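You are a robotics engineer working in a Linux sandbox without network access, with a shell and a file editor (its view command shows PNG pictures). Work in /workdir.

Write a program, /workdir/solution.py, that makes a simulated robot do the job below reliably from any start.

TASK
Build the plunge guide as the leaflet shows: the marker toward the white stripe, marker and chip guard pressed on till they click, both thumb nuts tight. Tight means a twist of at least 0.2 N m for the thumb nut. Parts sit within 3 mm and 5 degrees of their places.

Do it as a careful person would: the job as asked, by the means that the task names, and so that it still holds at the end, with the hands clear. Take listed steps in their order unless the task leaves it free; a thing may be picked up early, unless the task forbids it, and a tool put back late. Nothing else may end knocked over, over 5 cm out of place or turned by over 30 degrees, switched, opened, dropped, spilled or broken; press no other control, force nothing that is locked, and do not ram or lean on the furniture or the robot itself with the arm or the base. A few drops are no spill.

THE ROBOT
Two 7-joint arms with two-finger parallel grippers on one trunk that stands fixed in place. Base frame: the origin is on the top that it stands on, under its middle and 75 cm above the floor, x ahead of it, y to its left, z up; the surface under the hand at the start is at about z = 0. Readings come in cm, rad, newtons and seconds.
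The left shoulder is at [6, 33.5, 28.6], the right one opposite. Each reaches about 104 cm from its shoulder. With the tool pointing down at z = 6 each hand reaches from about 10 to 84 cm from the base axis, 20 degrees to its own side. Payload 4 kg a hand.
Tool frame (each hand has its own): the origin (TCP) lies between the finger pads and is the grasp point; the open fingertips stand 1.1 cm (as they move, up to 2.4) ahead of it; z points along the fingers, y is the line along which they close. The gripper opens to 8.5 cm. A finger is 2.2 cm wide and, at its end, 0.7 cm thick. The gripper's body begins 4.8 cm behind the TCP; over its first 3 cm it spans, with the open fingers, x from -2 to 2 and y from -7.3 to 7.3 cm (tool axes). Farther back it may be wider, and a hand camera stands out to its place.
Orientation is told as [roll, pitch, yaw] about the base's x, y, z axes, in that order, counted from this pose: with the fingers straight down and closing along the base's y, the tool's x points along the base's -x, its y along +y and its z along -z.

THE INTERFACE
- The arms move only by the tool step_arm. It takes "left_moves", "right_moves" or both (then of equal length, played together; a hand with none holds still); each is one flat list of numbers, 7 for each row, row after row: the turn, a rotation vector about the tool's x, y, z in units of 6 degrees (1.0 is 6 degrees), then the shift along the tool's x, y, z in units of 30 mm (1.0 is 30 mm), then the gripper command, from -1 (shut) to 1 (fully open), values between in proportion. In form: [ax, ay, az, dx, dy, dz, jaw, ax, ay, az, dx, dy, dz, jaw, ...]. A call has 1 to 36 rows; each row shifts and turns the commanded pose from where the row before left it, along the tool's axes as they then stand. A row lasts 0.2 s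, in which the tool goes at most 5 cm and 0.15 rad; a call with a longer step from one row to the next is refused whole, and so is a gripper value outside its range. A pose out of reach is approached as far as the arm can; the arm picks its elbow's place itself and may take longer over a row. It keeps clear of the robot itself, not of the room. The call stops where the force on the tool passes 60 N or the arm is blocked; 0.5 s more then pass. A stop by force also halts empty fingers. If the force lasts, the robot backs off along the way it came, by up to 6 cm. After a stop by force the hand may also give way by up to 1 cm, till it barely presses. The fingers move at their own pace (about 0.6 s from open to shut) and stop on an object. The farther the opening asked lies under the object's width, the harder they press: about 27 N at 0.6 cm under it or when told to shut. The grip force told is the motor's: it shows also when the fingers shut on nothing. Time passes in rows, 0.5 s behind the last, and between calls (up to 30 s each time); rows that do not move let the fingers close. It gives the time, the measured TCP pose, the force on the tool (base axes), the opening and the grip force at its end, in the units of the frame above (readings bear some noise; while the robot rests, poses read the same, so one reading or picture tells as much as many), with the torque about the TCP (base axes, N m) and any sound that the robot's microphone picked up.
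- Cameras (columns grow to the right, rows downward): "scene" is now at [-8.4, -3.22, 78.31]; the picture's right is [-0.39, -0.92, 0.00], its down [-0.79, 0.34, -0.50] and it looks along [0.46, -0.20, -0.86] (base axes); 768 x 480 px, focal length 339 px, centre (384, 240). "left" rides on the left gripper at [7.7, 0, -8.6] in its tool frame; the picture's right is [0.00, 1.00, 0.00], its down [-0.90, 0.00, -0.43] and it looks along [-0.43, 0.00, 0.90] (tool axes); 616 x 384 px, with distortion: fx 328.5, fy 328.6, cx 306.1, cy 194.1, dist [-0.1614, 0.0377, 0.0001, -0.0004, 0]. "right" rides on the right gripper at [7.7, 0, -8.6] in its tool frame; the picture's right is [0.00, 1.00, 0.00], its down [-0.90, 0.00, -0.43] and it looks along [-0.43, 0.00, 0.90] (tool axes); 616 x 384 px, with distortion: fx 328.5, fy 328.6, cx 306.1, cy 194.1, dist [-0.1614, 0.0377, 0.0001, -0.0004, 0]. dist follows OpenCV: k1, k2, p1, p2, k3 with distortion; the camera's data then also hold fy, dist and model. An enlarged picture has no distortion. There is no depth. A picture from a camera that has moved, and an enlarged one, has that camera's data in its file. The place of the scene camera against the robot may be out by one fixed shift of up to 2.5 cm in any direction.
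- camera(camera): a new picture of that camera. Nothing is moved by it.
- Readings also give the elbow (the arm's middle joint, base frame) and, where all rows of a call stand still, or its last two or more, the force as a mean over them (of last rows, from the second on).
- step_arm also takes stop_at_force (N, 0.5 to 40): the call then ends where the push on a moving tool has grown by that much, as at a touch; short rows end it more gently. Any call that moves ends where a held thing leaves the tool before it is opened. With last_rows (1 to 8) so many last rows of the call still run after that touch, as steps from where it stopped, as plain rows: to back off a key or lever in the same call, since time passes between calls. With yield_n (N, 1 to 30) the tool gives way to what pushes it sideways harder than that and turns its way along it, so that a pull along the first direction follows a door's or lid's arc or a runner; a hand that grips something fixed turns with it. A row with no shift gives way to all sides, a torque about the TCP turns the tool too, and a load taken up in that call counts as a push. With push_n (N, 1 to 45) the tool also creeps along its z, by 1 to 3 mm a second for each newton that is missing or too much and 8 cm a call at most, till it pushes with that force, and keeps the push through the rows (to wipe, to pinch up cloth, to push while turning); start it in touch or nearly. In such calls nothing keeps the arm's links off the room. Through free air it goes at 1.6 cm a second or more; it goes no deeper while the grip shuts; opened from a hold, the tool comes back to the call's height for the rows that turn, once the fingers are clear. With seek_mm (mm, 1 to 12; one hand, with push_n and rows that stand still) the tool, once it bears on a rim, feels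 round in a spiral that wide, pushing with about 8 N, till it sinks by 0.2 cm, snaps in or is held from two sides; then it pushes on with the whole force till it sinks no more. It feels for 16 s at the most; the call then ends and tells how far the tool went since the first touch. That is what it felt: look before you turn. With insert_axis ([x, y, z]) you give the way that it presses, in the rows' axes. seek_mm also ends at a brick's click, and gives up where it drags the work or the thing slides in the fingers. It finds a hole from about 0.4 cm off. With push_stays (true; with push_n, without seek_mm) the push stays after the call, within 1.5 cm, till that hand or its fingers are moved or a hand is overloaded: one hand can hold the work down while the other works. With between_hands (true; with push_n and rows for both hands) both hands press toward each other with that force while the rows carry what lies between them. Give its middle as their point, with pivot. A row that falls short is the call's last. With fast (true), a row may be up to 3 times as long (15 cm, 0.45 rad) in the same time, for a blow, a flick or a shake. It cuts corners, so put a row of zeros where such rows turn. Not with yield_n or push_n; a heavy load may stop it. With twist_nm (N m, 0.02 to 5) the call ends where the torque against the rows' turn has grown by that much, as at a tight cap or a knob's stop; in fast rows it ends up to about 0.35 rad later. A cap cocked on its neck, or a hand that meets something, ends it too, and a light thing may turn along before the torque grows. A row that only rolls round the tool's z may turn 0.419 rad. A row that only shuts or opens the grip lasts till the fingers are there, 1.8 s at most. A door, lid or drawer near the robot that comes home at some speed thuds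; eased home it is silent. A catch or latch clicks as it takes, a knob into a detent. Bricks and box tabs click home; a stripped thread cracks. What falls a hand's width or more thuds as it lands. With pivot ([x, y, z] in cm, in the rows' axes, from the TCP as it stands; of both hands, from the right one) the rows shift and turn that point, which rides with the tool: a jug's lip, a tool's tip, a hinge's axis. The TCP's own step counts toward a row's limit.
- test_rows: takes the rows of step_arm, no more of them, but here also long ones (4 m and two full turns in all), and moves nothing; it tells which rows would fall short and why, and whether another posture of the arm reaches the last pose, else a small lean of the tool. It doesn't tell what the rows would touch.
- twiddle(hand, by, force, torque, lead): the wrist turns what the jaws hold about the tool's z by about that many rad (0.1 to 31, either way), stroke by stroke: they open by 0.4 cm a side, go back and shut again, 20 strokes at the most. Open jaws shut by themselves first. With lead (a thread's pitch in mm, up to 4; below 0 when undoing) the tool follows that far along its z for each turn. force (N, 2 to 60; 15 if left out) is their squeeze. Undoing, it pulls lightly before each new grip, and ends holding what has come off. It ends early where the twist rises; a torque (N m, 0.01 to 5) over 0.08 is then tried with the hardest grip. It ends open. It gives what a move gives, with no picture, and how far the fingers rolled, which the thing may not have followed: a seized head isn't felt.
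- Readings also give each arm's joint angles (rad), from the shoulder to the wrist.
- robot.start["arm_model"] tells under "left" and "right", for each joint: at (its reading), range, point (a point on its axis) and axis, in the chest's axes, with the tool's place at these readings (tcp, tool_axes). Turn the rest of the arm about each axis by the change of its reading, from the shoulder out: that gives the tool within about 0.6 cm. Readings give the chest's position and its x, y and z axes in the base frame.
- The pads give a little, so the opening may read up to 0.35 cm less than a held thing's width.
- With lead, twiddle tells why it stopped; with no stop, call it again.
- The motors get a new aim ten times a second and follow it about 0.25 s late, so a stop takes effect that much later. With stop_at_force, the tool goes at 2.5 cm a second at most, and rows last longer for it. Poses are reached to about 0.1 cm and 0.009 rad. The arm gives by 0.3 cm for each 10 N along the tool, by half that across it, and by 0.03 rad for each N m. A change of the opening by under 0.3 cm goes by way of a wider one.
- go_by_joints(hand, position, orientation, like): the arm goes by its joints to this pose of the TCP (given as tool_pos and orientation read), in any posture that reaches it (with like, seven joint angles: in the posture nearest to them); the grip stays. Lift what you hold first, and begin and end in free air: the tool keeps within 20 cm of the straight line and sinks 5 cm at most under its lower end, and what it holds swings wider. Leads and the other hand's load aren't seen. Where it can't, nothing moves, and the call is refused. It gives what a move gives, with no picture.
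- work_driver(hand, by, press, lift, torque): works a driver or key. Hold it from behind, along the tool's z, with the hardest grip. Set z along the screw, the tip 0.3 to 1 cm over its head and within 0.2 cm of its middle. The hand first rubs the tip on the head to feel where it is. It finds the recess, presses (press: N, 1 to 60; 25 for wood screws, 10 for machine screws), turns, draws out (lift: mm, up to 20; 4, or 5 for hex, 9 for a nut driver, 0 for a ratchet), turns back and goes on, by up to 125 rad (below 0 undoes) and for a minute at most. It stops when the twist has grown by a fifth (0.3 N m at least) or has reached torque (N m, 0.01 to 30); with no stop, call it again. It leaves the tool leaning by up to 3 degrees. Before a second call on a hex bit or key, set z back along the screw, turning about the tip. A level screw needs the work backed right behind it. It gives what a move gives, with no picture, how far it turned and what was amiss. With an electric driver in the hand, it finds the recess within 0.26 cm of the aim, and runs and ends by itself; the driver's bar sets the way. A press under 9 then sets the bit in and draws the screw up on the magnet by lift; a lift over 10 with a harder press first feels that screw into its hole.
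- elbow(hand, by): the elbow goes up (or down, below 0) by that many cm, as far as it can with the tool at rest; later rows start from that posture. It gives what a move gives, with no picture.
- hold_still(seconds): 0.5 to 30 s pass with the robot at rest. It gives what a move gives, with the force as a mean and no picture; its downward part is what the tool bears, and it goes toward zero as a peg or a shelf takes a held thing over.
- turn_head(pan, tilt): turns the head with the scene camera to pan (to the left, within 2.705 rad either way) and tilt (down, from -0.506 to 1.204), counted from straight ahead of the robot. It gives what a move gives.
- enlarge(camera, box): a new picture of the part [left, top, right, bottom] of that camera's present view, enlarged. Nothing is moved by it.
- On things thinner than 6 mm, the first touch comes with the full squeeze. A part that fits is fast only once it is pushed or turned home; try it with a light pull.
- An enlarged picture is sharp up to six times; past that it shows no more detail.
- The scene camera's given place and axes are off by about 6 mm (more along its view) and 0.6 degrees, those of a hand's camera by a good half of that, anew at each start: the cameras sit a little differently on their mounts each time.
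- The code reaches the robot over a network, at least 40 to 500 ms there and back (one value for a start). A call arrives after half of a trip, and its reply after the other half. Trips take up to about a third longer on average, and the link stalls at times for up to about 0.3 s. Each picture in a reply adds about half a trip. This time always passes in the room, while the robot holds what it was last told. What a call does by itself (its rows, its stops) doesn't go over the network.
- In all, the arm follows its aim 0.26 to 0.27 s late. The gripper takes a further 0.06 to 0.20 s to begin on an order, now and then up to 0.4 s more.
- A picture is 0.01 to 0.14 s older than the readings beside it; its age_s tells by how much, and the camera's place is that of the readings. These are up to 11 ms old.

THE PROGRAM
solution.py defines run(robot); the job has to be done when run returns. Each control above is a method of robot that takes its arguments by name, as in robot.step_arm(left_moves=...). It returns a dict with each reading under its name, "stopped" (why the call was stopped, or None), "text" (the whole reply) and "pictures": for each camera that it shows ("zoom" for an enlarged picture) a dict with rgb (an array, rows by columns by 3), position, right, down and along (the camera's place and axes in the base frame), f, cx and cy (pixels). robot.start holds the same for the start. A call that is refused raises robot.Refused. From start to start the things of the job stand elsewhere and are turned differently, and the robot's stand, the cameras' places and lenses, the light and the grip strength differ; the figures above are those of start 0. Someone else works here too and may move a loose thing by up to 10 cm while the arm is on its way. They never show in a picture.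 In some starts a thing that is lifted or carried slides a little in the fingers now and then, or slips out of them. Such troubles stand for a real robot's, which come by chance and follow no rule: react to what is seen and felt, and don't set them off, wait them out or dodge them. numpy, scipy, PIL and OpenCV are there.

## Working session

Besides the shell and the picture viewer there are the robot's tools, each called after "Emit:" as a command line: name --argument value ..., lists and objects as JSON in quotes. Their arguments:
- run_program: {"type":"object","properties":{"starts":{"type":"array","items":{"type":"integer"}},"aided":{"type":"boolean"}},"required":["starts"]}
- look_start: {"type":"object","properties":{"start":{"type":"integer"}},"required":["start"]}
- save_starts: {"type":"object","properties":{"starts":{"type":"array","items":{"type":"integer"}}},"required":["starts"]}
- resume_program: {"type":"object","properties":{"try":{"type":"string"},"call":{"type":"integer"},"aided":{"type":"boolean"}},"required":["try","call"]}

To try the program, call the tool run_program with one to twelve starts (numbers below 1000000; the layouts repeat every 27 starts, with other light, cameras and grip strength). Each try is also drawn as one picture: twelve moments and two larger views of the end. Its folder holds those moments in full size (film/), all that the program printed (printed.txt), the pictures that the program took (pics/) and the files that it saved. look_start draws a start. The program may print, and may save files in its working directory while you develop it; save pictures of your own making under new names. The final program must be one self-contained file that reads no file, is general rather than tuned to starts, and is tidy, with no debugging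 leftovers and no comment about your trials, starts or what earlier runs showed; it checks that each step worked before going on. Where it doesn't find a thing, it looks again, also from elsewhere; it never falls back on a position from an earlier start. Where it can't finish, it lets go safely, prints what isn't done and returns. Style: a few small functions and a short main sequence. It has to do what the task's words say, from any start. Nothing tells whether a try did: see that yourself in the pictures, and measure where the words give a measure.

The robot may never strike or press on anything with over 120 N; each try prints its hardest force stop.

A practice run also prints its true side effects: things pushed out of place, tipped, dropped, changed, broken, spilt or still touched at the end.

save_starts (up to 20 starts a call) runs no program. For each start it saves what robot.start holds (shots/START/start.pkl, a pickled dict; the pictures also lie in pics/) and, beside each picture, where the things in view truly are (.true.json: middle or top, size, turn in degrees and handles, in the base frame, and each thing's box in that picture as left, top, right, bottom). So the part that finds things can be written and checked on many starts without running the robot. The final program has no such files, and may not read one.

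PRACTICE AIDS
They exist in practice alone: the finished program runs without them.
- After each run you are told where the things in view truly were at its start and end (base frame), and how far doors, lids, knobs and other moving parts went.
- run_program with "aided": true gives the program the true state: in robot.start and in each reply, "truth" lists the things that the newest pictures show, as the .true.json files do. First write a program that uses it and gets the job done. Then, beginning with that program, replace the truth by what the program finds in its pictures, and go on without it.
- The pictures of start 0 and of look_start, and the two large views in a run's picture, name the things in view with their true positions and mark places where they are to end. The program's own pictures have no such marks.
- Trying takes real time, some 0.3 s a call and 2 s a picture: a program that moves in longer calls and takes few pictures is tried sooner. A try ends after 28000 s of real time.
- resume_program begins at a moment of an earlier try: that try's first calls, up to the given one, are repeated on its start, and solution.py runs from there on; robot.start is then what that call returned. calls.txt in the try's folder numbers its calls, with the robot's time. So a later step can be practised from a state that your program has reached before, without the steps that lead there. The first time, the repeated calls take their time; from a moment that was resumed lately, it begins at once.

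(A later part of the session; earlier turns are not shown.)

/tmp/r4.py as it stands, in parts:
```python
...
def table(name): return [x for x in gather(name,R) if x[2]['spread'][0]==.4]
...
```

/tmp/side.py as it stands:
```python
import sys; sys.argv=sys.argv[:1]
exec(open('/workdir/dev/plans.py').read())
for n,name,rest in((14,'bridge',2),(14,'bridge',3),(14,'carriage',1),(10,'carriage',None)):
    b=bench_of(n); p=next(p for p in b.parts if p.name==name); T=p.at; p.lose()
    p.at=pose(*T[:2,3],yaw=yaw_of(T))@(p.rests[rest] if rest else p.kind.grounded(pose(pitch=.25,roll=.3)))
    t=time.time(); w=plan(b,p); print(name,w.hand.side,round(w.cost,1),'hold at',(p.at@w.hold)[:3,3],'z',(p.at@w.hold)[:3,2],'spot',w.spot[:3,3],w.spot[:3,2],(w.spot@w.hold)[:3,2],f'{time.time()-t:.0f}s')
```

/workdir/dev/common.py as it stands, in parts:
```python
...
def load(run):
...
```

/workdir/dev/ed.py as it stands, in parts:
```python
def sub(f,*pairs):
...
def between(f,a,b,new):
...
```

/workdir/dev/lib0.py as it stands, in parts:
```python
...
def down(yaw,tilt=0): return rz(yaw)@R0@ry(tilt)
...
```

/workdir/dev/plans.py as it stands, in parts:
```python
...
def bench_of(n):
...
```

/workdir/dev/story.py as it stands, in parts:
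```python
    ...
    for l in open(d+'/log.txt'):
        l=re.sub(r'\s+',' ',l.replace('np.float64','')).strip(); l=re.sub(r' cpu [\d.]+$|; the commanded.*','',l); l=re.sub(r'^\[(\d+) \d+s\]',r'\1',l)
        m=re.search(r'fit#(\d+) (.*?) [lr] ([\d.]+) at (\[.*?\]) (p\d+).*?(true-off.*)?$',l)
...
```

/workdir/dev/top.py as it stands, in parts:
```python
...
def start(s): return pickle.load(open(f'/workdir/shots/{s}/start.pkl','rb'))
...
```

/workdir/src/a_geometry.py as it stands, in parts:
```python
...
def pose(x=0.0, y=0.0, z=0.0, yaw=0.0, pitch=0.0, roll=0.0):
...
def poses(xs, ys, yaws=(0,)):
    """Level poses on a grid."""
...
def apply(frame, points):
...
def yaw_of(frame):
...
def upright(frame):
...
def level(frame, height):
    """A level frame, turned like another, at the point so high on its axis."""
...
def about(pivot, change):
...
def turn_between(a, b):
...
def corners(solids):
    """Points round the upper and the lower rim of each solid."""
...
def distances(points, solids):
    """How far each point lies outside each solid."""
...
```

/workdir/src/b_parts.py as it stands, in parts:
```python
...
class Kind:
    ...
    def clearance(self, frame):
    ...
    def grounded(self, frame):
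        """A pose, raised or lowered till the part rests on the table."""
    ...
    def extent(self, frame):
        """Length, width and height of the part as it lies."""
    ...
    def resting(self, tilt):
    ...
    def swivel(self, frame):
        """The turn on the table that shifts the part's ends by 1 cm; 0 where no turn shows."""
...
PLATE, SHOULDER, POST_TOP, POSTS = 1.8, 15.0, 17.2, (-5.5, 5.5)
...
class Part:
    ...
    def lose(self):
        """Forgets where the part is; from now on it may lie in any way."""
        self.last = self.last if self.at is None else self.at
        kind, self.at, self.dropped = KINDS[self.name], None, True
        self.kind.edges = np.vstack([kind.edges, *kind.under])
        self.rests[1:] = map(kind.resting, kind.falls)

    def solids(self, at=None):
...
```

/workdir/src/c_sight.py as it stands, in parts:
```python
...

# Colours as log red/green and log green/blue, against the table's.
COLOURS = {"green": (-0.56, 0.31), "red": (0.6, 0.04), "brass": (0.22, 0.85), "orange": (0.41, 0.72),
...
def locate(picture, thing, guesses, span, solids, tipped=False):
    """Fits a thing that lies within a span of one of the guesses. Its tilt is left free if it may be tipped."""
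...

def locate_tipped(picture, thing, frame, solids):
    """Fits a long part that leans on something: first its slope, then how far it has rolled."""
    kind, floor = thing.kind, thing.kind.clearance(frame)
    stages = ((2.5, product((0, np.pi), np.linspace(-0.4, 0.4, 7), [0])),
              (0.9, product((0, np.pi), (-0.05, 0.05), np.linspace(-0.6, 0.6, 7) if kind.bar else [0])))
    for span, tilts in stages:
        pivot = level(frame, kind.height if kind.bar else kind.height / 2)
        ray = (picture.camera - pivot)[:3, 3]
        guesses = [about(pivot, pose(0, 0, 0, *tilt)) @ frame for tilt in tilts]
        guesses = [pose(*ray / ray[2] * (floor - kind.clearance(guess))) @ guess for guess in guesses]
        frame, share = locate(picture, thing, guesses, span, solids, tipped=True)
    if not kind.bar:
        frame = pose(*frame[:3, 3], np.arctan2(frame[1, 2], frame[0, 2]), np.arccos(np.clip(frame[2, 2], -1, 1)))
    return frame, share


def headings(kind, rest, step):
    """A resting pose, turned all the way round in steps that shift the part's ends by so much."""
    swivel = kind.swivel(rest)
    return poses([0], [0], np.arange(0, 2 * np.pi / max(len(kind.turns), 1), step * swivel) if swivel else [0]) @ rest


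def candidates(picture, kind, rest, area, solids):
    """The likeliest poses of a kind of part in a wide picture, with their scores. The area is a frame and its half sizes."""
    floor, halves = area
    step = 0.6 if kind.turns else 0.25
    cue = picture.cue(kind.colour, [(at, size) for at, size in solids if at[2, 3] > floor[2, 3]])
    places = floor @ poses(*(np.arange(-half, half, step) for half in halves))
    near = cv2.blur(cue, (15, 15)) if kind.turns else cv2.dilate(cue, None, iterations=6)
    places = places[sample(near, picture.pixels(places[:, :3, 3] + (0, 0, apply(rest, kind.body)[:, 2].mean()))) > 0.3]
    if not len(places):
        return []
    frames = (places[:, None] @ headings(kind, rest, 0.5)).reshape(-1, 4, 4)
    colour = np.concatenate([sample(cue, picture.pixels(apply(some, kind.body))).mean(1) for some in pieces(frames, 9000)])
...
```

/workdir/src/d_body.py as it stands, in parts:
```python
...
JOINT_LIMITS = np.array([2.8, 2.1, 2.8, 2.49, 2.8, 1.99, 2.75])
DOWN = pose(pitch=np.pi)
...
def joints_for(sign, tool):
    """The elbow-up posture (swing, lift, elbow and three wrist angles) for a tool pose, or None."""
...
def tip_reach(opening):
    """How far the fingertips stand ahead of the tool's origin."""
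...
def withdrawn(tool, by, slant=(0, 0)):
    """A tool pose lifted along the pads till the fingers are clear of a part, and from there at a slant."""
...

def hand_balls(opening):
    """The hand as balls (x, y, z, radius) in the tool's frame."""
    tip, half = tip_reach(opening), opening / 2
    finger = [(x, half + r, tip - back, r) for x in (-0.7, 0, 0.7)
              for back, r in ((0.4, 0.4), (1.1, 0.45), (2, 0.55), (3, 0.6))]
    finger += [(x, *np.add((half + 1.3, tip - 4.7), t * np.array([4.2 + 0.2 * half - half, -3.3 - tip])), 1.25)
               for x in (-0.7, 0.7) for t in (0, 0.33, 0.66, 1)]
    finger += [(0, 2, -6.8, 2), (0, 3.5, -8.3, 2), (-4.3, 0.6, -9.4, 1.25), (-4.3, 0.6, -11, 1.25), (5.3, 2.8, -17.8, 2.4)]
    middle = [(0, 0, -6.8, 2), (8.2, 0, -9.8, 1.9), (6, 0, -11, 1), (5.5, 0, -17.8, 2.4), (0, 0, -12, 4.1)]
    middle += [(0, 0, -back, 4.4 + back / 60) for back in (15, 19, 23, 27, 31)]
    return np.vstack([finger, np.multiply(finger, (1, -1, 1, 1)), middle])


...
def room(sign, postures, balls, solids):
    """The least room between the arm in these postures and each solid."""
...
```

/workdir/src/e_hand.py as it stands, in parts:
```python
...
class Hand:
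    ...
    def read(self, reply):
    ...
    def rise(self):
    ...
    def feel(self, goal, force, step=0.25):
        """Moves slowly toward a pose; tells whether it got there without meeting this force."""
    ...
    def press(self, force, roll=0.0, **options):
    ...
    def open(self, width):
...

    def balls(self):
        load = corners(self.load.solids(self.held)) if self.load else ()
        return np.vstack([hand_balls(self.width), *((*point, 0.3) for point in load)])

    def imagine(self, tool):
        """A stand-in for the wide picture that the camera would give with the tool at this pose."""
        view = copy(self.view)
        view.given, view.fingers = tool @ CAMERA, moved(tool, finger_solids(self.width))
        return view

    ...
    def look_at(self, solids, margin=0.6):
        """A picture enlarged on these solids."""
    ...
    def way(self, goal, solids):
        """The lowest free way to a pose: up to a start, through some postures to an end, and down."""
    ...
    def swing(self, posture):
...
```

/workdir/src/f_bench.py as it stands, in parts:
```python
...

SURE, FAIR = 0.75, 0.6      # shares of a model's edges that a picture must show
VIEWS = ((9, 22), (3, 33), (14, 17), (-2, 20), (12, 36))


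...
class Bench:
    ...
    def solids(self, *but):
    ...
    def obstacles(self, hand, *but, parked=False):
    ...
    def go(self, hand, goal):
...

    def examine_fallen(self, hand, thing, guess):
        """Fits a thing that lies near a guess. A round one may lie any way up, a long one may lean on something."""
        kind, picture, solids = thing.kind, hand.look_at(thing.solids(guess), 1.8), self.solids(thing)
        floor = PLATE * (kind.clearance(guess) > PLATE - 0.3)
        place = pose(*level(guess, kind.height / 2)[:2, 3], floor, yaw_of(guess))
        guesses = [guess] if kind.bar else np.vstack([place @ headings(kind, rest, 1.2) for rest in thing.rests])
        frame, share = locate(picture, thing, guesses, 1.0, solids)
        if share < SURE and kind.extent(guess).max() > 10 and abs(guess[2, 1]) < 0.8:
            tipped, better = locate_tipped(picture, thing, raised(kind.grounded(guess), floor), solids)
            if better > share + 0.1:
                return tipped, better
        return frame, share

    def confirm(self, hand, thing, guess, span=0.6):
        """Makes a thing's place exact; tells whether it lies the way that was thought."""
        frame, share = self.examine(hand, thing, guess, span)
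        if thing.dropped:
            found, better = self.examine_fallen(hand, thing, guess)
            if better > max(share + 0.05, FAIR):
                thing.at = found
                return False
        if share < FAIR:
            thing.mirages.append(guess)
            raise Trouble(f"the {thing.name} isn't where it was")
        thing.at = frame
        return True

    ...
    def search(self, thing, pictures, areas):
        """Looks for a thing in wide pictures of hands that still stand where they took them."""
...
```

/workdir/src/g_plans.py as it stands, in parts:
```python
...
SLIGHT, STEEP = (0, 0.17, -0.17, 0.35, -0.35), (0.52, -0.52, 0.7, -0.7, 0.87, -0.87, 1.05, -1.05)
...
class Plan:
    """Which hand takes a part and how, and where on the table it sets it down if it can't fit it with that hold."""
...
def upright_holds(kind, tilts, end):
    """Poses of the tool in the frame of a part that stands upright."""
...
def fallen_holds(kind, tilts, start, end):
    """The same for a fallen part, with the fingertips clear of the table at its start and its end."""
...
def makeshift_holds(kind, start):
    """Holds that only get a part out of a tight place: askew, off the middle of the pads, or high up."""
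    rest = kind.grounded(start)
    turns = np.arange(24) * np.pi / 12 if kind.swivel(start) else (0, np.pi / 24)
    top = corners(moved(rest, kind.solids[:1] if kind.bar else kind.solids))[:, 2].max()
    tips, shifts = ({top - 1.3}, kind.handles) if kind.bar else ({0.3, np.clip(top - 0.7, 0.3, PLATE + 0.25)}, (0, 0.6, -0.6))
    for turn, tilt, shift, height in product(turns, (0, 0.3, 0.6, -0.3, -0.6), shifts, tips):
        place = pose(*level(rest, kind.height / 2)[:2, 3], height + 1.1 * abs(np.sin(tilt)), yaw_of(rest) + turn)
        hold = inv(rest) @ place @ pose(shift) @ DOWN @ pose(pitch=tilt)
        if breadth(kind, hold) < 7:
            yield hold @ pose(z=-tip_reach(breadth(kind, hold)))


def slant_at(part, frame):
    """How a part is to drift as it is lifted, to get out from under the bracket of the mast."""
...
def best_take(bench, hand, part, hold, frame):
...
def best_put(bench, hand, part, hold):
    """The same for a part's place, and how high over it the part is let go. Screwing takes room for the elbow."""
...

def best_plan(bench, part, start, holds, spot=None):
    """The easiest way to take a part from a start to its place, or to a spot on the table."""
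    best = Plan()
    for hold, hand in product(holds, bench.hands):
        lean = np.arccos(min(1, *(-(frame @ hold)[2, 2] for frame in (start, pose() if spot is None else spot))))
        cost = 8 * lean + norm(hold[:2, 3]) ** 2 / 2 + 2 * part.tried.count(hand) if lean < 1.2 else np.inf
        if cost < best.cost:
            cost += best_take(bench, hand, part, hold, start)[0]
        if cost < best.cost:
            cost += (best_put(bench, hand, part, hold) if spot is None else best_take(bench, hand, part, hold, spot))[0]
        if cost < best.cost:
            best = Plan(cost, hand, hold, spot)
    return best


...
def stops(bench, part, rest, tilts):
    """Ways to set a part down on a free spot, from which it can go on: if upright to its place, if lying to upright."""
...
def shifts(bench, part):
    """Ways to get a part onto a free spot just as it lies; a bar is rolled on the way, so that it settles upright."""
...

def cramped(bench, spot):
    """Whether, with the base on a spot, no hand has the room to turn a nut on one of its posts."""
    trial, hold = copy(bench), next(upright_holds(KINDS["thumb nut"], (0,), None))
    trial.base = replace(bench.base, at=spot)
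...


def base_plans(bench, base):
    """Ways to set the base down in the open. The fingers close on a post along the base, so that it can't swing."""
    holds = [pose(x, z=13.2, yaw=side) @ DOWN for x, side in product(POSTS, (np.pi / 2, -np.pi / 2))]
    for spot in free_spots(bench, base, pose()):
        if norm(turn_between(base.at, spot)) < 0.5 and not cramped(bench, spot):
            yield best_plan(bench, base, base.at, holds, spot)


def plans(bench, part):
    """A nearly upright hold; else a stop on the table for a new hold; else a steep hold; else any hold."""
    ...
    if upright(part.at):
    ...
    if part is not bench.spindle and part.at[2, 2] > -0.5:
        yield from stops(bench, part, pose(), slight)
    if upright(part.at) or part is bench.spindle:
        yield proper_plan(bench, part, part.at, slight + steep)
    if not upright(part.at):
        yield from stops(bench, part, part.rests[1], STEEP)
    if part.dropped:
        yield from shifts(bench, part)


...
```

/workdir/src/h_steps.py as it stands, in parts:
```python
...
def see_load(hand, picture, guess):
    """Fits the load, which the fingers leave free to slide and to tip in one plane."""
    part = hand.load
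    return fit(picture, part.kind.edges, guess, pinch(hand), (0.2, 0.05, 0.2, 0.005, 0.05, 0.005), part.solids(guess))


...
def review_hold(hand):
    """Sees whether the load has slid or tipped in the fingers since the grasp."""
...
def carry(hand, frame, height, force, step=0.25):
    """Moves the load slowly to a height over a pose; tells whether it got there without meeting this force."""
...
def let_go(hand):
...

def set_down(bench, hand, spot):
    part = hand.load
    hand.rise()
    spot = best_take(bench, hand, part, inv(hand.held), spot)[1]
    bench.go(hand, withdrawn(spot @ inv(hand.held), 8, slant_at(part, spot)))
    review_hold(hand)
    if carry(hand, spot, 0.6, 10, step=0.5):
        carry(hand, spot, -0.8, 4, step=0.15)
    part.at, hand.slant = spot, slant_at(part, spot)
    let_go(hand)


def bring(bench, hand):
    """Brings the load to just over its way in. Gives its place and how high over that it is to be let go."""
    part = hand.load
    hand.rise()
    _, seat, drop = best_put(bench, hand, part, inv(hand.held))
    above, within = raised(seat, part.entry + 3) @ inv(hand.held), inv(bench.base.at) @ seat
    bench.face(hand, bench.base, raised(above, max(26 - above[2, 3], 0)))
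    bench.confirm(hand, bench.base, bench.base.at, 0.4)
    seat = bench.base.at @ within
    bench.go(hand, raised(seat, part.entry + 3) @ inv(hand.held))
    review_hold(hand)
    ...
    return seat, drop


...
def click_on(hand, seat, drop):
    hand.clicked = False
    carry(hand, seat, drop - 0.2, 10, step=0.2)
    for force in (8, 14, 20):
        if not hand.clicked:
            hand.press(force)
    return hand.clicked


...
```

```bash
cd /workdir; python3 dev/calls.py 024_start49 286 299 | cut -c1-170; python3 dev/calls.py 024_start47 105 120 | cut -c1-170
```

```text
286 go_by_joints r {} 536.6 [15.44, 20.28, 29.65] [0.005, -0.169, -0.061] F [-0.1, -0.2, 0.3] w 1.92 30.6 
287 step_arm r {'right_moves': 1} 537.7 [15.35, 20.35, 26.11] [0.0, -0.171, -0.063] F [0.4, -0.4, 1.2] w 1.92 30.4 
288 enlarge
289 step_arm r {'right_moves': 1} 539.9 [15.33, 20.34, 28.08] [-0.002, -0.169, -0.063] F [-0.4, -0.1, 0.3] w 1.92 30.8 
290 step_arm r {'right_moves': 6} 542.0 [15.35, 20.21, 16.1] [0.005, -0.169, -0.065] F [0.1, 0.5, -0.2] w 1.92 30.7 
291 enlarge
292 step_arm r {'right_moves': 4, 'stop_at_force': 6} 544.2 [15.35, 20.34, 14.48] [0.005, -0.169, -0.063] F [0.4, 0.2, 0.0] w 1.92 30.7 
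293 step_arm r {'right_moves': 1, 'stop_at_force': 6} 545.2 [15.39, 20.28, 14.11] [-0.005, -0.162, -0.061] F [-1.1, -0.3, 0.3] w 1.92 31.2 
294 step_arm r {'right_moves': 1, 'stop_at_force': 6} 546.3 [15.42, 20.32, 13.67] [0.005, -0.169, -0.054] F [-0.6, -0.1, -0.2] w 1.92 30.6 
295 step_arm r {'right_moves': 9, 'stop_at_force': 10} 548.9 [15.45, 20.43, 12.88] [0.007, -0.169, -0.064] F [0.5, -0.7, 1.2] w 1.92 30.7 stopped in row 9 (right hand): t
296 step_arm r {'right_moves': 5, 'push_n': 8} 550.8 [15.46, 20.42, 12.86] [0.011, -0.169, -0.065] F [-0.6, 0.1, 7.2] w 1.92 31.5 
297 step_arm r {'right_moves': 5, 'push_n': 14} 552.6 [15.44, 20.56, 12.79] [0.012, -0.171, -0.065] F [-0.6, 0.1, 13.6] w 1.92 30.8 
298 step_arm r {'right_moves': 5, 'push_n': 20} 554.4 [15.34, 20.66, 12.68] [0.016, -0.171, -0.066] F [-1.4, -2.1, 20.1] w 1.92 30.9 
299 step_arm r {'right_moves': 5} 556.3 [15.54, 20.38, 19.36] [-0.002, -0.166, -0.063] F [0.3, 0.7, -0.4] w 1.92 31.0 
105 step_arm r {'right_moves': 1} 235.1 [16.37, -13.89, 12.39] [0.121, -0.058, -2.405] F [-0.2, -1.5, 0.3] w 5.27 0.0 
106 step_arm r {'right_moves': 1} 236.2 [16.35, -13.65, 15.51] [0.119, -0.056, -2.405] F [0.7, 1.2, -1.1] w 5.27 0.2 
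107 step_arm r {'right_moves': 4} 237.9 [15.46, -14.6, 12.88] [0.108, -0.382, -2.44] F [1.1, -0.1, 0.2] w 5.19 0.0 
108 enlarge
109 enlarge
110 step_arm r {'right_moves': 1} 240.5 [15.59, -14.59, 9.55] [0.106, -0.382, -2.438] F [-0.2, 1.3, -0.3] w 5.19 0.0 
111 step_arm r {'right_moves': 10, 'stop_at_force': 6} 243.4 [15.91, -14.51, 4.6] [0.105, -0.38, -2.438] F [-0.4, 0.7, 0.1] w 5.19 0.0 
112 step_arm r {'right_moves': 1} 244.4 [15.87, -14.6, 4.84] [0.103, -0.379, -2.438] F [0.1, 1.0, 0.0] w 5.25 0.0 
113 step_arm r {'right_moves': 1} 246.4 [15.87, -14.61, 4.84] [0.103, -0.38, -2.438] F [0.0, -0.5, 1.8] w 4.03 28.7 
114 enlarge
115 step_arm r {'right_moves': 5} 249.1 [15.69, -14.5, 12.98] [0.103, -0.38, -2.438] F [-0.3, 0.2, -3.4] w 4.03 28.8 
116 step_arm r {'right_moves': 6} 251.4 [15.23, -14.56, 35.75] [0.105, -0.37, -2.438] F [0.6, 0.4, -4.3] w 4.03 27.7 
117 go_by_joints r {} 255.9 [50.0, -31.22, 35.76] [-0.012, -0.524, 1.581] F [0.7, -0.9, -3.3] w 4.03 29.1 
118 step_arm r {'right_moves': 7} 258.1 [49.94, -31.25, 11.81] [0.003, -0.518, 1.578] F [0.2, 0.1, -3.0] w 4.03 28.9 
119 enlarge
120 step_arm r {'right_moves': 15, 'stop_at_force': 10} 260.6 [49.94, -31.25, 10.89] [0.003, -0.517, 1.58] F [0.5, -0.2, -3.0] w 4.03 28.6 stopped in row 4 (right hand): 
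```

```bash
cd /workdir; cat > /tmp/l11.py <<'P'
import sys; sys.argv=sys.argv[:1]
exec(open('/workdir/dev/plans.py').read())
b=bench_of(11); b.middle=np.array([7.4,-17.6]); p=b.parts[4]
for q in b.parts[:4]: b.base.kind.solids=b.base.kind.solids+q.solids(pose(*q.seat)); q.at=None
print(p.at[:3,3])
for dy in (0,0.25):
  print('dy',dy); T=pose(0,dy)@p.at; h=b.hands[1]; solids=b.obstacles(h,p,parked=True); balls=hand_balls(5.2)
  for off in (0,1,2,3,4):
    for tilt in np.radians([30,35,40,45,50,55,60,65]):
      for s in (1,-1):
        for side in (0,np.pi):
          t=s*tilt; height=p.kind.tips+.9*np.cos(t)+1.1*abs(np.sin(t)); hold=pose(off,z=height,yaw=side)@DOWN@pose(pitch=t)@pose(z=.9-tip_reach(4))
          tools=[withdrawn(T@hold,z) for z in (0,4,9)]
          if tools[0][1,2]<0: continue
          qs=[joints_for(-1,x) for x in tools]
          old=JOINT_LIMITS.copy(); JOINT_LIMITS[:]=9; raw=[joints_for(-1,x) for x in tools]; JOINT_LIMITS[:]=old
          if any(x is None for x in raw) or abs(raw[0][6])>2: continue
          g=room(-1,raw,balls,solids); print(off,round(np.degrees(tilt)),'ok' if all(x is not None for x in qs) else 'lim',np.abs(raw).max(0).round(2),'gap %.1f'%g.min(),solids[g.argmin()][0][:3,3].round())
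P
python3 /tmp/l11.py | head -90
```

```text
base left 15.20669263960941 [-5.5  0.  13.2] 0.0 [30.   4.4] -90.00000000000001
[ -3.706 -35.361   0.   ]
dy 0
0 30 lim [1.99 0.68 0.   2.66 0.75 0.82 0.27] gap -0.8 [  6. -33.  25.]
0 35 lim [1.94 0.73 0.   2.59 0.61 0.87 0.18] gap -0.5 [  6. -33.  25.]
0 40 lim [1.9  0.78 0.   2.53 0.53 0.91 0.13] gap -0.2 [  6. -33.  25.]
0 45 ok [1.87 0.84 0.   2.47 0.47 0.96 0.1 ] gap 0.1 [  6. -33.  25.]
0 50 ok [1.84 0.91 0.   2.41 0.42 1.01 0.09] gap -0.4 [  5. -51.   2.]
0 55 ok [1.82 0.97 0.   2.36 0.39 1.06 0.08] gap -1.3 [  5. -51.   2.]
0 60 ok [1.81 1.04 0.   2.31 0.36 1.11 0.07] gap -1.3 [  5. -51.   2.]
0 65 ok [1.79 1.11 0.   2.27 0.34 1.17 0.06] gap -2.0 [ 0.  0. -4.]
1 30 lim [1.97 0.67 0.   2.63 0.66 0.83 0.21] gap -0.1 [  6. -33.  25.]
1 35 lim [1.92 0.72 0.   2.57 0.55 0.88 0.16] gap 0.2 [  6. -33.  25.]
1 40 lim [1.88 0.78 0.   2.5  0.48 0.93 0.12] gap 0.5 [  6. -33.  25.]
1 45 ok [1.85 0.84 0.   2.44 0.43 0.98 0.09] gap 0.7 [  5. -51.   2.]
1 50 ok [1.83 0.9  0.   2.38 0.39 1.04 0.07] gap -0.4 [  5. -51.   2.]
1 55 ok [1.81 0.97 0.   2.33 0.36 1.09 0.06] gap -1.4 [  5. -51.   2.]
1 60 ok [1.8  1.04 0.   2.28 0.34 1.14 0.05] gap -1.4 [  5. -51.   2.]
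1 65 ok [1.78 1.11 0.   2.24 0.32 1.19 0.05] gap -2.0 [ 0.  0. -4.]
2 30 lim [1.95 0.66 0.   2.6  0.59 0.85 0.21] gap 0.6 [  6. -33.  25.]
2 35 lim [1.9  0.72 0.   2.54 0.5  0.9  0.16] gap 0.8 [  6. -33.  25.]
2 40 ok [1.87 0.77 0.   2.47 0.44 0.95 0.12] gap 1.1 [  6. -33.  25.]
2 45 ok [1.84 0.84 0.   2.41 0.4  1.01 0.1 ] gap 0.7 [  5. -51.   2.]
2 50 ok [1.82 0.9  0.   2.35 0.37 1.06 0.07] gap -0.5 [  5. -51.   2.]
2 55 ok [1.8  0.97 0.   2.3  0.34 1.11 0.06] gap -1.4 [  5. -51.   2.]
2 60 ok [1.79 1.03 0.   2.25 0.32 1.17 0.04] gap -1.5 [  5. -51.   2.]
2 65 ok [1.78 1.1  0.   2.21 0.31 1.22 0.04] gap -2.0 [ 0.  0. -4.]
3 30 lim [1.93 0.66 0.   2.57 0.53 0.86 0.2 ] gap 1.2 [  6. -33.  25.]
3 35 lim [1.89 0.71 0.   2.51 0.45 0.92 0.16] gap 1.5 [  6. -33.  25.]
3 40 ok [1.86 0.77 0.   2.44 0.41 0.97 0.13] gap 1.6 [ 0.  0. -4.]
3 45 ok [1.83 0.83 0.   2.38 0.37 1.03 0.1 ] gap 0.7 [  5. -51.   2.]
3 50 ok [1.81 0.9  0.   2.32 0.34 1.08 0.08] gap -0.5 [  5. -51.   2.]
3 55 ok [1.79 0.96 0.   2.27 0.32 1.14 0.06] gap -1.5 [  5. -51.   2.]
3 60 ok [1.78 1.03 0.   2.22 0.31 1.19 0.05] gap -1.6 [  5. -51.   2.]
3 65 ok [1.77 1.1  0.   2.18 0.3  1.25 0.03] gap -2.0 [ 0.  0. -4.]
4 30 lim [1.91 0.66 0.   2.54 0.47 0.88 0.2 ] gap 1.6 [ 0.  0. -4.]
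4 35 ok [1.87 0.71 0.   2.48 0.42 0.93 0.16] gap 1.6 [ 0.  0. -4.]
4 40 ok [1.84 0.77 0.   2.41 0.38 0.99 0.13] gap 1.6 [ 0.  0. -4.]
4 45 ok [1.82 0.83 0.   2.35 0.35 1.05 0.1 ] gap 0.7 [  5. -51.   2.]
4 50 ok [1.8  0.9  0.   2.29 0.32 1.11 0.08] gap -0.4 [  5. -51.   2.]
4 55 ok [1.78 0.96 0.   2.24 0.31 1.16 0.07] gap -1.3 [  5. -51.   2.]
4 60 ok [1.77 1.03 0.   2.19 0.29 1.22 0.05] gap -1.4 [  5. -51.   2.]
4 65 ok [1.76 1.1  0.   2.15 0.28 1.28 0.04] gap -2.0 [ 0.  0. -4.]
dy 0.25
0 30 lim [2.   0.68 0.   2.67 0.78 0.81 0.29] gap -0.9 [  6. -33.  25.]
0 35 lim [1.95 0.73 0.   2.6  0.63 0.86 0.2 ] gap -0.7 [  6. -33.  25.]
0 40 lim [1.9  0.79 0.   2.54 0.54 0.91 0.14] gap -0.4 [  6. -33.  25.]
0 45 ok [1.87 0.85 0.   2.48 0.47 0.96 0.11] gap -0.1 [  6. -33.  25.]
0 50 ok [1.85 0.91 0.   2.42 0.43 1.01 0.09] gap -0.4 [  5. -51.   2.]
0 55 ok [1.82 0.98 0.   2.37 0.39 1.06 0.08] gap -1.2 [  5. -51.   2.]
0 60 ok [1.81 1.04 0.   2.32 0.37 1.11 0.07] gap -1.2 [  5. -51.   2.]
0 65 ok [1.8  1.11 0.   2.28 0.35 1.16 0.07] gap -2.0 [ 0.  0. -4.]
1 30 lim [1.97 0.67 0.   2.64 0.68 0.83 0.21] gap -0.3 [  6. -33.  25.]
1 35 lim [1.93 0.72 0.   2.57 0.57 0.88 0.16] gap -0.0 [  6. -33.  25.]
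1 40 lim [1.89 0.78 0.   2.51 0.49 0.93 0.12] gap 0.3 [  6. -33.  25.]
1 45 ok [1.86 0.84 0.   2.45 0.44 0.98 0.09] gap 0.6 [  6. -33.  25.]
1 50 ok [1.83 0.91 0.   2.39 0.4  1.03 0.07] gap -0.4 [  5. -51.   2.]
1 55 ok [1.81 0.97 0.   2.34 0.37 1.08 0.06] gap -1.4 [  5. -51.   2.]
1 60 ok [1.8  1.04 0.   2.29 0.35 1.13 0.06] gap -1.4 [  5. -51.   2.]
1 65 ok [1.79 1.11 0.   2.25 0.33 1.19 0.05] gap -2.0 [ 0.  0. -4.]
2 30 lim [1.95 0.66 0.   2.61 0.61 0.84 0.21] gap 0.4 [  6. -33.  25.]
2 35 lim [1.91 0.72 0.   2.54 0.51 0.9  0.16] gap 0.6 [  6. -33.  25.]
2 40 ok [1.87 0.78 0.   2.48 0.45 0.95 0.12] gap 0.9 [  6. -33.  25.]
2 45 ok [1.84 0.84 0.   2.42 0.4  1.   0.09] gap 0.7 [  5. -51.   2.]
2 50 ok [1.82 0.9  0.   2.36 0.37 1.05 0.07] gap -0.5 [  5. -51.   2.]
2 55 ok [1.8  0.97 0.   2.31 0.35 1.11 0.05] gap -1.4 [  5. -51.   2.]
2 60 ok [1.79 1.04 0.   2.26 0.33 1.16 0.04] gap -1.5 [  5. -51.   2.]
2 65 ok [1.78 1.1  0.   2.22 0.31 1.21 0.04] gap -2.0 [ 0.  0. -4.]
3 30 lim [1.93 0.66 0.   2.58 0.54 0.86 0.2 ] gap 1.0 [  6. -33.  25.]
3 35 lim [1.89 0.71 0.   2.51 0.46 0.91 0.16] gap 1.3 [  6. -33.  25.]
3 40 ok [1.86 0.77 0.   2.45 0.41 0.97 0.12] gap 1.5 [  6. -33.  25.]
3 45 ok [1.83 0.83 0.   2.39 0.38 1.02 0.1 ] gap 0.7 [  5. -51.   2.]
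3 50 ok [1.81 0.9  0.   2.33 0.35 1.08 0.08] gap -0.5 [  5. -51.   2.]
3 55 ok [1.79 0.96 0.   2.28 0.33 1.13 0.06] gap -1.5 [  5. -51.   2.]
3 60 ok [1.78 1.03 0.   2.23 0.31 1.19 0.05] gap -1.6 [  5. -51.   2.]
3 65 ok [1.77 1.1  0.   2.19 0.3  1.24 0.03] gap -2.0 [ 0.  0. -4.]
4 30 lim [1.91 0.66 0.   2.55 0.49 0.87 0.2 ] gap 1.6 [ 0.  0. -4.]
4 35 ok [1.88 0.71 0.   2.49 0.43 0.93 0.16] gap 1.6 [ 0.  0. -4.]
4 40 ok [1.85 0.77 0.   2.42 0.38 0.99 0.13] gap 1.6 [ 0.  0. -4.]
4 45 ok [1.82 0.83 0.   2.36 0.35 1.04 0.1 ] gap 0.7 [  5. -51.   2.]
4 50 ok [1.8  0.9  0.   2.3  0.33 1.1  0.08] gap -0.5 [  5. -51.   2.]
4 55 ok [1.78 0.96 0.   2.25 0.31 1.16 0.07] gap -1.5 [  5. -51.   2.]
4 60 ok [1.77 1.03 0.   2.2  0.3  1.21 0.05] gap -1.6 [  5. -51.   2.]
4 65 ok [1.76 1.1  0.   2.15 0.28 1.27 0.04] gap -2.0 [ 0.  0. -4.]
```

```bash
cd /workdir; cat > /tmp/clk.py <<'P'
import re,glob,collections,numpy as np,pickle
S=collections.defaultdict(list)
for d in sorted(glob.glob('/workdir/runs/02[0-4]_start*')):
    L=open(d+'/log.txt').read().split('\n'); name=None; D=None
    for i,l in enumerate(L):
        m=re.search(r'take (\w+) (chip guard|marker) done',l)
        if m: side,name=m[1],m[2]
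        m=re.search(r'^\[(\d+).*click_on (\w+) done (\w+) off \[(.*?)\]',l)
        if m:
            D=D or pickle.load(open(d+'/log.pkl','rb')); n=int(m[1]); C=D['calls'][:n]; k=max(j for j in range(n-5,n) if C[j][1].get('stop_at_force')==10)
            off=np.array(m[4].split(),float); z=lambda j:C[j][2][m[2]+'_tool_pos'][2]
            S[name].append((round(z(k)-z(n-1)+off[2],2),m[3][0],n-1-k,round(float(np.hypot(*off[:2])),2)))
for k,v in S.items(): print(k,sorted(v,reverse=True))
P
python3 /tmp/clk.py | sed 's/np.float64//g; s/[ (]//g' | cut -c1-1500
```

```text
chipguard[0.4),'T',1,0.05),0.1),'T',1,0.18),0.08),'T',1,0.07),0.04),'T',0,0.01),0.03),'T',0,0.06),0.03),'T',0,0.06),0.03),'T',0,0.05),0.02),'T',0,0.07),0.02),'T',0,0.06),0.02),'T',0,0.04),0.02),'T',0,0.03),0.01),'T',0,0.06),0.01),'T',0,0.04),0.01),'T',0,0.04),0.0),'T',0,0.08),0.0),'T',0,0.08),0.0),'T',0,0.07),0.0),'T',0,0.05),0.0),'T',0,0.04),0.0),'T',0,0.04),0.0),'T',0,0.03),0.0),'T',0,0.01),-0.01),'T',0,0.06),-0.01),'T',0,0.05),-0.01),'T',0,0.04),-0.01),'T',0,0.03),-0.01),'T',0,0.02),-0.02),'T',0,0.09),-0.05),'T',0,0.03)]
marker[0.73),'F',3,0.4),0.72),'T',3,0.23),0.72),'F',3,0.37),0.69),'T',3,0.11),0.67),'T',2,0.19),0.65),'T',2,0.12),0.64),'F',3,0.25),0.63),'F',3,0.42),0.57),'T',1,0.06),0.51),'T',1,0.16),-0.02),'T',0,0.04),-0.03),'T',0,0.12),-0.04),'T',0,0.08),-0.04),'T',0,0.08),-0.04),'T',0,0.06),-0.05),'T',0,0.08),-0.05),'T',0,0.04),-0.05),'T',0,0.03),-0.05),'T',0,0.03),-0.05),'T',0,0.02),-0.06),'T',0,0.15),-0.06),'T',0,0.09),-0.06),'T',0,0.09),-0.07),'T',0,0.06),-0.07),'T',0,0.05),-0.07),'T',0,0.02),-0.09),'T',0,0.01),-0.13),'T',3,0.05)]
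```

```bash
cd /workdir; cp -r src old/src_024; python3 - <<'P'
exec(open('/workdir/dev/ed.py').read())
# ---- sight
between('src/c_sight.py','def locate_tipped(','def headings(','''def locate_tipped(picture, thing, frame, solids):
    """Fits a long part that leans on something: first its slope, then which way round it lies and how it has rolled."""
    kind = thing.kind
    stages = [(2.5, product([0], np.linspace(-0.4, 0.4, 7), [0])),
              (0.9, product((0, np.pi), [0], np.linspace(-0.6, 0.6, 7)))][:1 + kind.bar]
    for span, tilts in stages:
        pivot = level(frame, kind.height if kind.bar else kind.height / 2)
        ray = (picture.camera - pivot)[:3, 3]
        guesses = [about(pivot, pose(0, 0, 0, *tilt)) @ frame for tilt in tilts]
        guesses = [pose(*ray / ray[2] * (floor - kind.clearance(guess))) @ guess for guess in guesses for floor in (0, PLATE)]
        frame, share = locate(picture, thing, guesses, span, solids, tipped=True)
    if not kind.bar:
        frame = pose(*frame[:3, 3], np.arctan2(frame[1, 2], frame[0, 2]), np.arccos(frame[2, 2]))
    return frame, share


def locate_fallen(picture, thing, guess, solids):
    """Fits a thing that lies near a guess. A round one may lie any way up, a long one may lean on something."""
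    kind = thing.kind

    def at_rest(frame):
        place = pose(*level(frame, kind.height / 2)[:2, 3], PLATE * (kind.clearance(frame) > PLATE - 0.3), yaw_of(frame))
        rests = thing.rests if kind.bar else np.vstack([headings(kind, rest, 1.2) for rest in thing.rests])
        return locate(picture, thing, place @ rests, 1.0, solids)

    best = at_rest(guess)
    if best[1] < SURE and kind.extent(guess)[:2].max() > 10 and abs(guess[2, 1]) < 0.8:
        tipped, share = locate_tipped(picture, thing, guess, solids)
        best = max(best, at_rest(tipped), (tipped, share - 0.1), key=lambda found: found[1])
    return best


''')
sub('src/c_sight.py','# Colours as log','SURE, FAIR = 0.75, 0.6      # shares of a model\'s edges that a picture must show\n\n# Colours as log')
sub('src/f_bench.py','SURE, FAIR = 0.75, 0.6      # shares of a model\'s edges that a picture must show\n','')
between('src/f_bench.py','    def examine_fallen(','    def confirm(','''    def examine_fallen(self, hand, thing, guess):
        return locate_fallen(hand.look_at(thing.solids(guess), 1.8), thing, guess, self.solids(thing))

''')
sub('src/b_parts.py','''        self.rests[1:] = map(kind.resting, kind.falls)
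''','''        self.rests = [pose(z=kind.lies)] * (self.name != "spindle") + [kind.resting(tilt) for tilt in kind.falls]
''')
# ---- plans
between('src/g_plans.py','def best_plan(','def cramped(','''def best_plan(bench, part, start, holds, spots=((None, 0),)):
    """The easiest way to take a part from a start to its place, or to one of some spots on the table with their costs."""
    best, end = Plan(), spots[0][0] if spots and spots[0][0] is not None else pose()
    for hold, hand in product(holds if spots else (), bench.hands):
        lean = np.arccos(min(1, -(start @ hold)[2, 2], -(end @ hold)[2, 2]))
        cost = 8 * lean + overhang(part.kind, hold) ** 2 + 2 * part.tried.count(hand) if lean < 1.2 else np.inf
        if cost < best.cost:
            cost += best_take(bench, hand, part, hold, start)[0]
        for spot, more in spots:
            if cost + more < best.cost:
                more += (best_put(bench, hand, part, hold) if spot is None else best_take(bench, hand, part, hold, spot))[0]
                best = min(best, Plan(cost + more, hand, hold, spot), key=lambda way: way.cost)
    return best


def proper_plan(bench, part, start, tilts, spots=((None, 0),)):
    end = spots[0][0] if spots else None
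    holds = upright_holds(part.kind, tilts, end) if start[2, 2] > 0.75 else fallen_holds(part.kind, tilts, start, end)
    return best_plan(bench, part, start, holds, spots)


def free_spots(bench, part, rest):
    """Poses on the table with much room round them, and what speaks against each."""
    (x, y), found = bench.middle, []
    yaws = np.arange(8 if part.kind.swivel(rest) else 1) * np.pi / 4
    spots = poses(np.arange(16, x + 24, 2), np.arange(y - 32, y + 33, 2), yaws) @ rest
    points = apply(spots, np.vstack([corners(part.kind.solids[:2])[::3], part.kind.body[::2]]))
    gaps = distances(points.reshape(-1, 3), bench.solids(part)).min(0).reshape(len(spots), -1).min(1)
    remote = norm(spots[:, :2, 3] - (30, 0), axis=1) + norm(spots[:, :2, 3] - part.at[:2, 3], axis=1) / 2
    costs = np.where(gaps > 2, np.maximum(7 - gaps, 0) + 0.05 * remote, np.inf)
    while len(found) < 10 + 4 * len(yaws) and costs.min() < np.inf:
        spot = spots[costs.argmin()]
        found.append((spot, costs.min()))
        costs[norm(spots[:, :2, 3] - spot[:2, 3], axis=1) + 4 * norm(spots[:, :2, 1] - spot[:2, 1], axis=1) < 7] = np.inf
    return found


def stop_plan(bench, part, rest, tilts):
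    """The way to set a part down on a free spot, from which it can go on: if upright to its place, if lying to upright."""
    def onward(spot):
        goal = None if upright(spot) or part is bench.spindle else pose(*spot[:2, 3])
        return proper_plan(bench, part, spot, tilts, [(goal, 0)]).cost

    spots = [(spot, cost + onward(spot)) for spot, cost in free_spots(bench, part, rest)]
    return proper_plan(bench, part, part.at, SLIGHT + STEEP, spots)


def shift_plan(bench, part):
    """The way to get a part onto a free spot just as it lies; a bar is rolled on the way, so that it settles upright."""
    rest = inv(level(part.at, part.kind.height / 2)) @ part.at
    rest = part.kind.resting(0.66 * rest[2, 1]) if part.kind.bar else part.kind.grounded(rest)
    return best_plan(bench, part, part.at, makeshift_holds(part.kind, part.at), free_spots(bench, part, rest))


''')
between('src/g_plans.py','def base_plans(','def plans(','''def base_plans(bench, base):
    """The way to set the base down in the open. The fingers close on a post along the base, so that it can't swing."""
    holds = [pose(x, z=13.2, yaw=side) @ DOWN for x, side in product(POSTS, (np.pi / 2, -np.pi / 2))]
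    spots = [(spot, cost) for spot, cost in free_spots(bench, base, pose())
             if norm(turn_between(base.at, spot)) < 0.5 and not cramped(bench, spot)]
    yield best_plan(bench, base, base.at, holds, spots)


''')
sub('src/g_plans.py','yield from stops(bench, part, pose(), slight)','yield stop_plan(bench, part, pose(), slight)',
'''    if not upright(part.at):
        yield from stops(bench, part, part.rests[1], STEEP)''','''    if not upright(part.at) and part.kind.grips:
        yield stop_plan(bench, part, part.kind.resting(part.kind.falls[0]), STEEP)''','yield from shifts(bench, part)','yield shift_plan(bench, part)',
'({top - 1.3}, kind.handles)','({max(top - 1.3, 0.2)}, kind.handles)')
sub('src/d_body.py','''def hand_balls(''','''def overhang(kind, hold):
    """How far along a bar its middle lies from the pads. Held off its middle, it may swing down."""
    return -apply(hold, (0, 0, tip_reach(kind.width) - 0.9))[0] * kind.bar


def hand_balls(''')
between('src/e_hand.py','    def balls(','    def imagine(','''    def balls(self):
        if not self.load:
            return hand_balls(self.width)
        lever = overhang(self.load.kind, inv(self.held))
        droops = [about(pose(-lever, z=2), pose(pitch=np.sign(lever) * angle)) for angle in (0.7, 1.4) if abs(lever) > 1]
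        points = np.vstack([corners(self.load.solids(self.held @ droop)) for droop in (pose(), *droops)])
        return np.vstack([hand_balls(self.width), np.c_[points, np.full(len(points), 0.3)]])

''')
between('src/h_steps.py','def set_down(','def bring(','''def set_down(bench, hand, spot):
    """Sets the load on the table. A bar that may hang down is laid over its far end, like a plank."""
    part, lever = hand.load, overhang(hand.load.kind, inv(hand.held))
    hand.rise()
    spot = best_take(bench, hand, part, inv(hand.held), spot)[1]
    lever, slant = overhang(part.kind, inv(hand.held)), slant_at(part, spot)
    if abs(lever) > 1 and not slant.any():
        arc = [spot @ pose(np.sign(lever) * along, z=up) @ inv(hand.held)
               for along, up in (abs(lever) + 7.5) * np.array([(0.85, 1.1), (0.45, 0.87), (0.15, 0.55)])]
        bench.go(hand, arc[0])
        all(hand.feel(tool, 10, step=0.5) for tool in arc[1:])
    else:
        bench.go(hand, withdrawn(spot @ inv(hand.held), 8, slant))
    review_hold(hand)
    if carry(hand, spot, 0.6, 10, step=0.5):
        carry(hand, spot, -0.8, 4, step=0.15)
    part.at, hand.slant = spot, slant
    let_go(hand)


''')
sub('src/h_steps.py','    part, lever = hand.load, overhang(hand.load.kind, inv(hand.held))\n','    part = hand.load\n',
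'''        all(hand.feel(tool, 10, step=0.5) for tool in arc[1:])
''','''        for tool in arc[1:]:
            hand.feel(tool, 10, step=0.5)
''','''    carry(hand, seat, drop - 0.2, 10, step=0.2)
    for force''','''    carry(hand, seat, drop - 0.2, 10, step=0.2)
    if not hand.clicked and (hand.load.at - seat)[2, 3] > drop + 0.4:
        hand.press(12, seek_mm=3)
    for force''')
P
./mk.sh; grep -n "rests\[" src/*.py; time python3 dev/plans.py 5 9 11 17 21 26 2>&1 | tail -20; python3 /tmp/side.py
```

```text
1468 lines
5 [26.5 18.1] dril:r10@-0>42,-14>r0(2.4) chip:l10@-0>44,-14>r0(1.3) spri:r0(1.3) spri:r10(2.3) carr:r0(0.1) mark:r0(0.7) bear:l10(6.3) spin:l0(0.3) brid:l0(0.4) thum:r0(2.0) thum:r0(2.0)
9 [20.  19.5] dril:r10@-0>42,2>r0(2.4) chip:r10@0>42,-6>r0(1.2) spri:r0(1.4) spri:r10(2.3) carr:l20(5.4) mark:r0(1.3) bear:l10(6.6) spin:l0(0.8) brid:l0(0.8) thum:r0(2.3) thum:r0(2.0)
base left 3.1050672408336584 [-5.5  0.  13.2] 0.0 [30.   4.4] -90.00000000000001
11 [30.   4.4] dril:l0(2.4) chip:r0(1.4) spri:l40@1>16,-8>l0(1.3) spri:l0(1.3) carr:r40@3>16,-8>l0(0.0) mark:r0(1.4) bear:l0(3.6) spin:r0(0.0) brid:r40@-1>16,-8>l0(1.7) thum:l0@-0>16,-2>r0(2.2) thum:l0@-0>16,-2>r0(2.2)
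17 [26.7 18.1] dril:r10@-0>24,0>r0(2.4) chip:r20@-0>24,-2>r0(1.2) spri:r0(1.3) spri:r10(2.3) carr:r20(6.6) mark:l0(1.4) bear:? spin:l0(0.3) brid:l0(0.4) thum:r0(2.0) thum:r0(2.0)
21 [24.2 10.6] dril:r0(2.5) chip:r0(1.2) spri:r0(1.3) spri:l0(1.6) carr:l30@3>34,27>r0(0.2) mark:r0(1.4) bear:r10(5.4) spin:l0(0.0) brid:l0(0.1) thum:l0(2.2) thum:l0(2.0)
26 [23.   7.7] dril:r0(2.5) chip:r0(1.2) spri:r0(1.3) spri:r0(1.3) carr:r20@-2>32,26>r0(0.1) mark:l10(2.6) bear:r20(7.8) spin:l0(0.6) brid:l0(0.1) thum:l0(2.1) thum:l0(2.0)
bridge left 12.1 hold at [ 20.2 -29.7   4.5] z [-0.  0. -1.] spot [44.    27.168  1.042] [ 0.    -0.613  0.79 ] [-0.    -0.79  -0.613] 5s
bridge left 12.2 hold at [ 20.2 -29.7   4.5] z [-0.  0. -1.] spot [44.    27.168  1.042] [-0.    -0.613  0.79 ] [ 0.    -0.79  -0.613] 5s
carriage left 12.5 hold at [ 10.288 -13.472   5.21 ] z [ 0.005 -0.295 -0.955] spot [44.    25.88   1.202] [0.    0.613 0.79 ] [ 0.296  0.755 -0.586] 6s
carriage left 3.8 hold at [12.938 -7.225  5.814] z [ 0.289  0.079 -0.954] spot [ 18.  -16.2   0. ] [0. 0. 1.] [-0.    -0.169 -0.986] 3s
real	0m58.404s
user	0m56.567s
sys	0m2.299s
```

```bash
cd /workdir && ls && wc -l src/* solution.py && cat mk.sh
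```

```text
dev
lg.sh
mk.sh
mont.py
old
pics
runs
shots
solution.py
src
start0
   139 src/a_geometry.py
   150 src/b_parts.py
   232 src/c_sight.py
   102 src/d_body.py
   160 src/e_hand.py
   226 src/f_bench.py
   180 src/g_plans.py
   269 src/h_steps.py
  1468 solution.py
  2926 total
#!/bin/sh
cd /workdir
python3 - "$@" <<'P'
import glob,sys
t='\n\n\n'.join(open(f).read().strip('\n') for f in sorted(glob.glob('src/*.py')))+'\n'
for a in sys.argv[1:]: t+=open(f'dev/{a}.py').read()
compile(t,'solution.py','exec'); open('solution.py','w').write(t); print(t.count('\n'),'lines')
P
```

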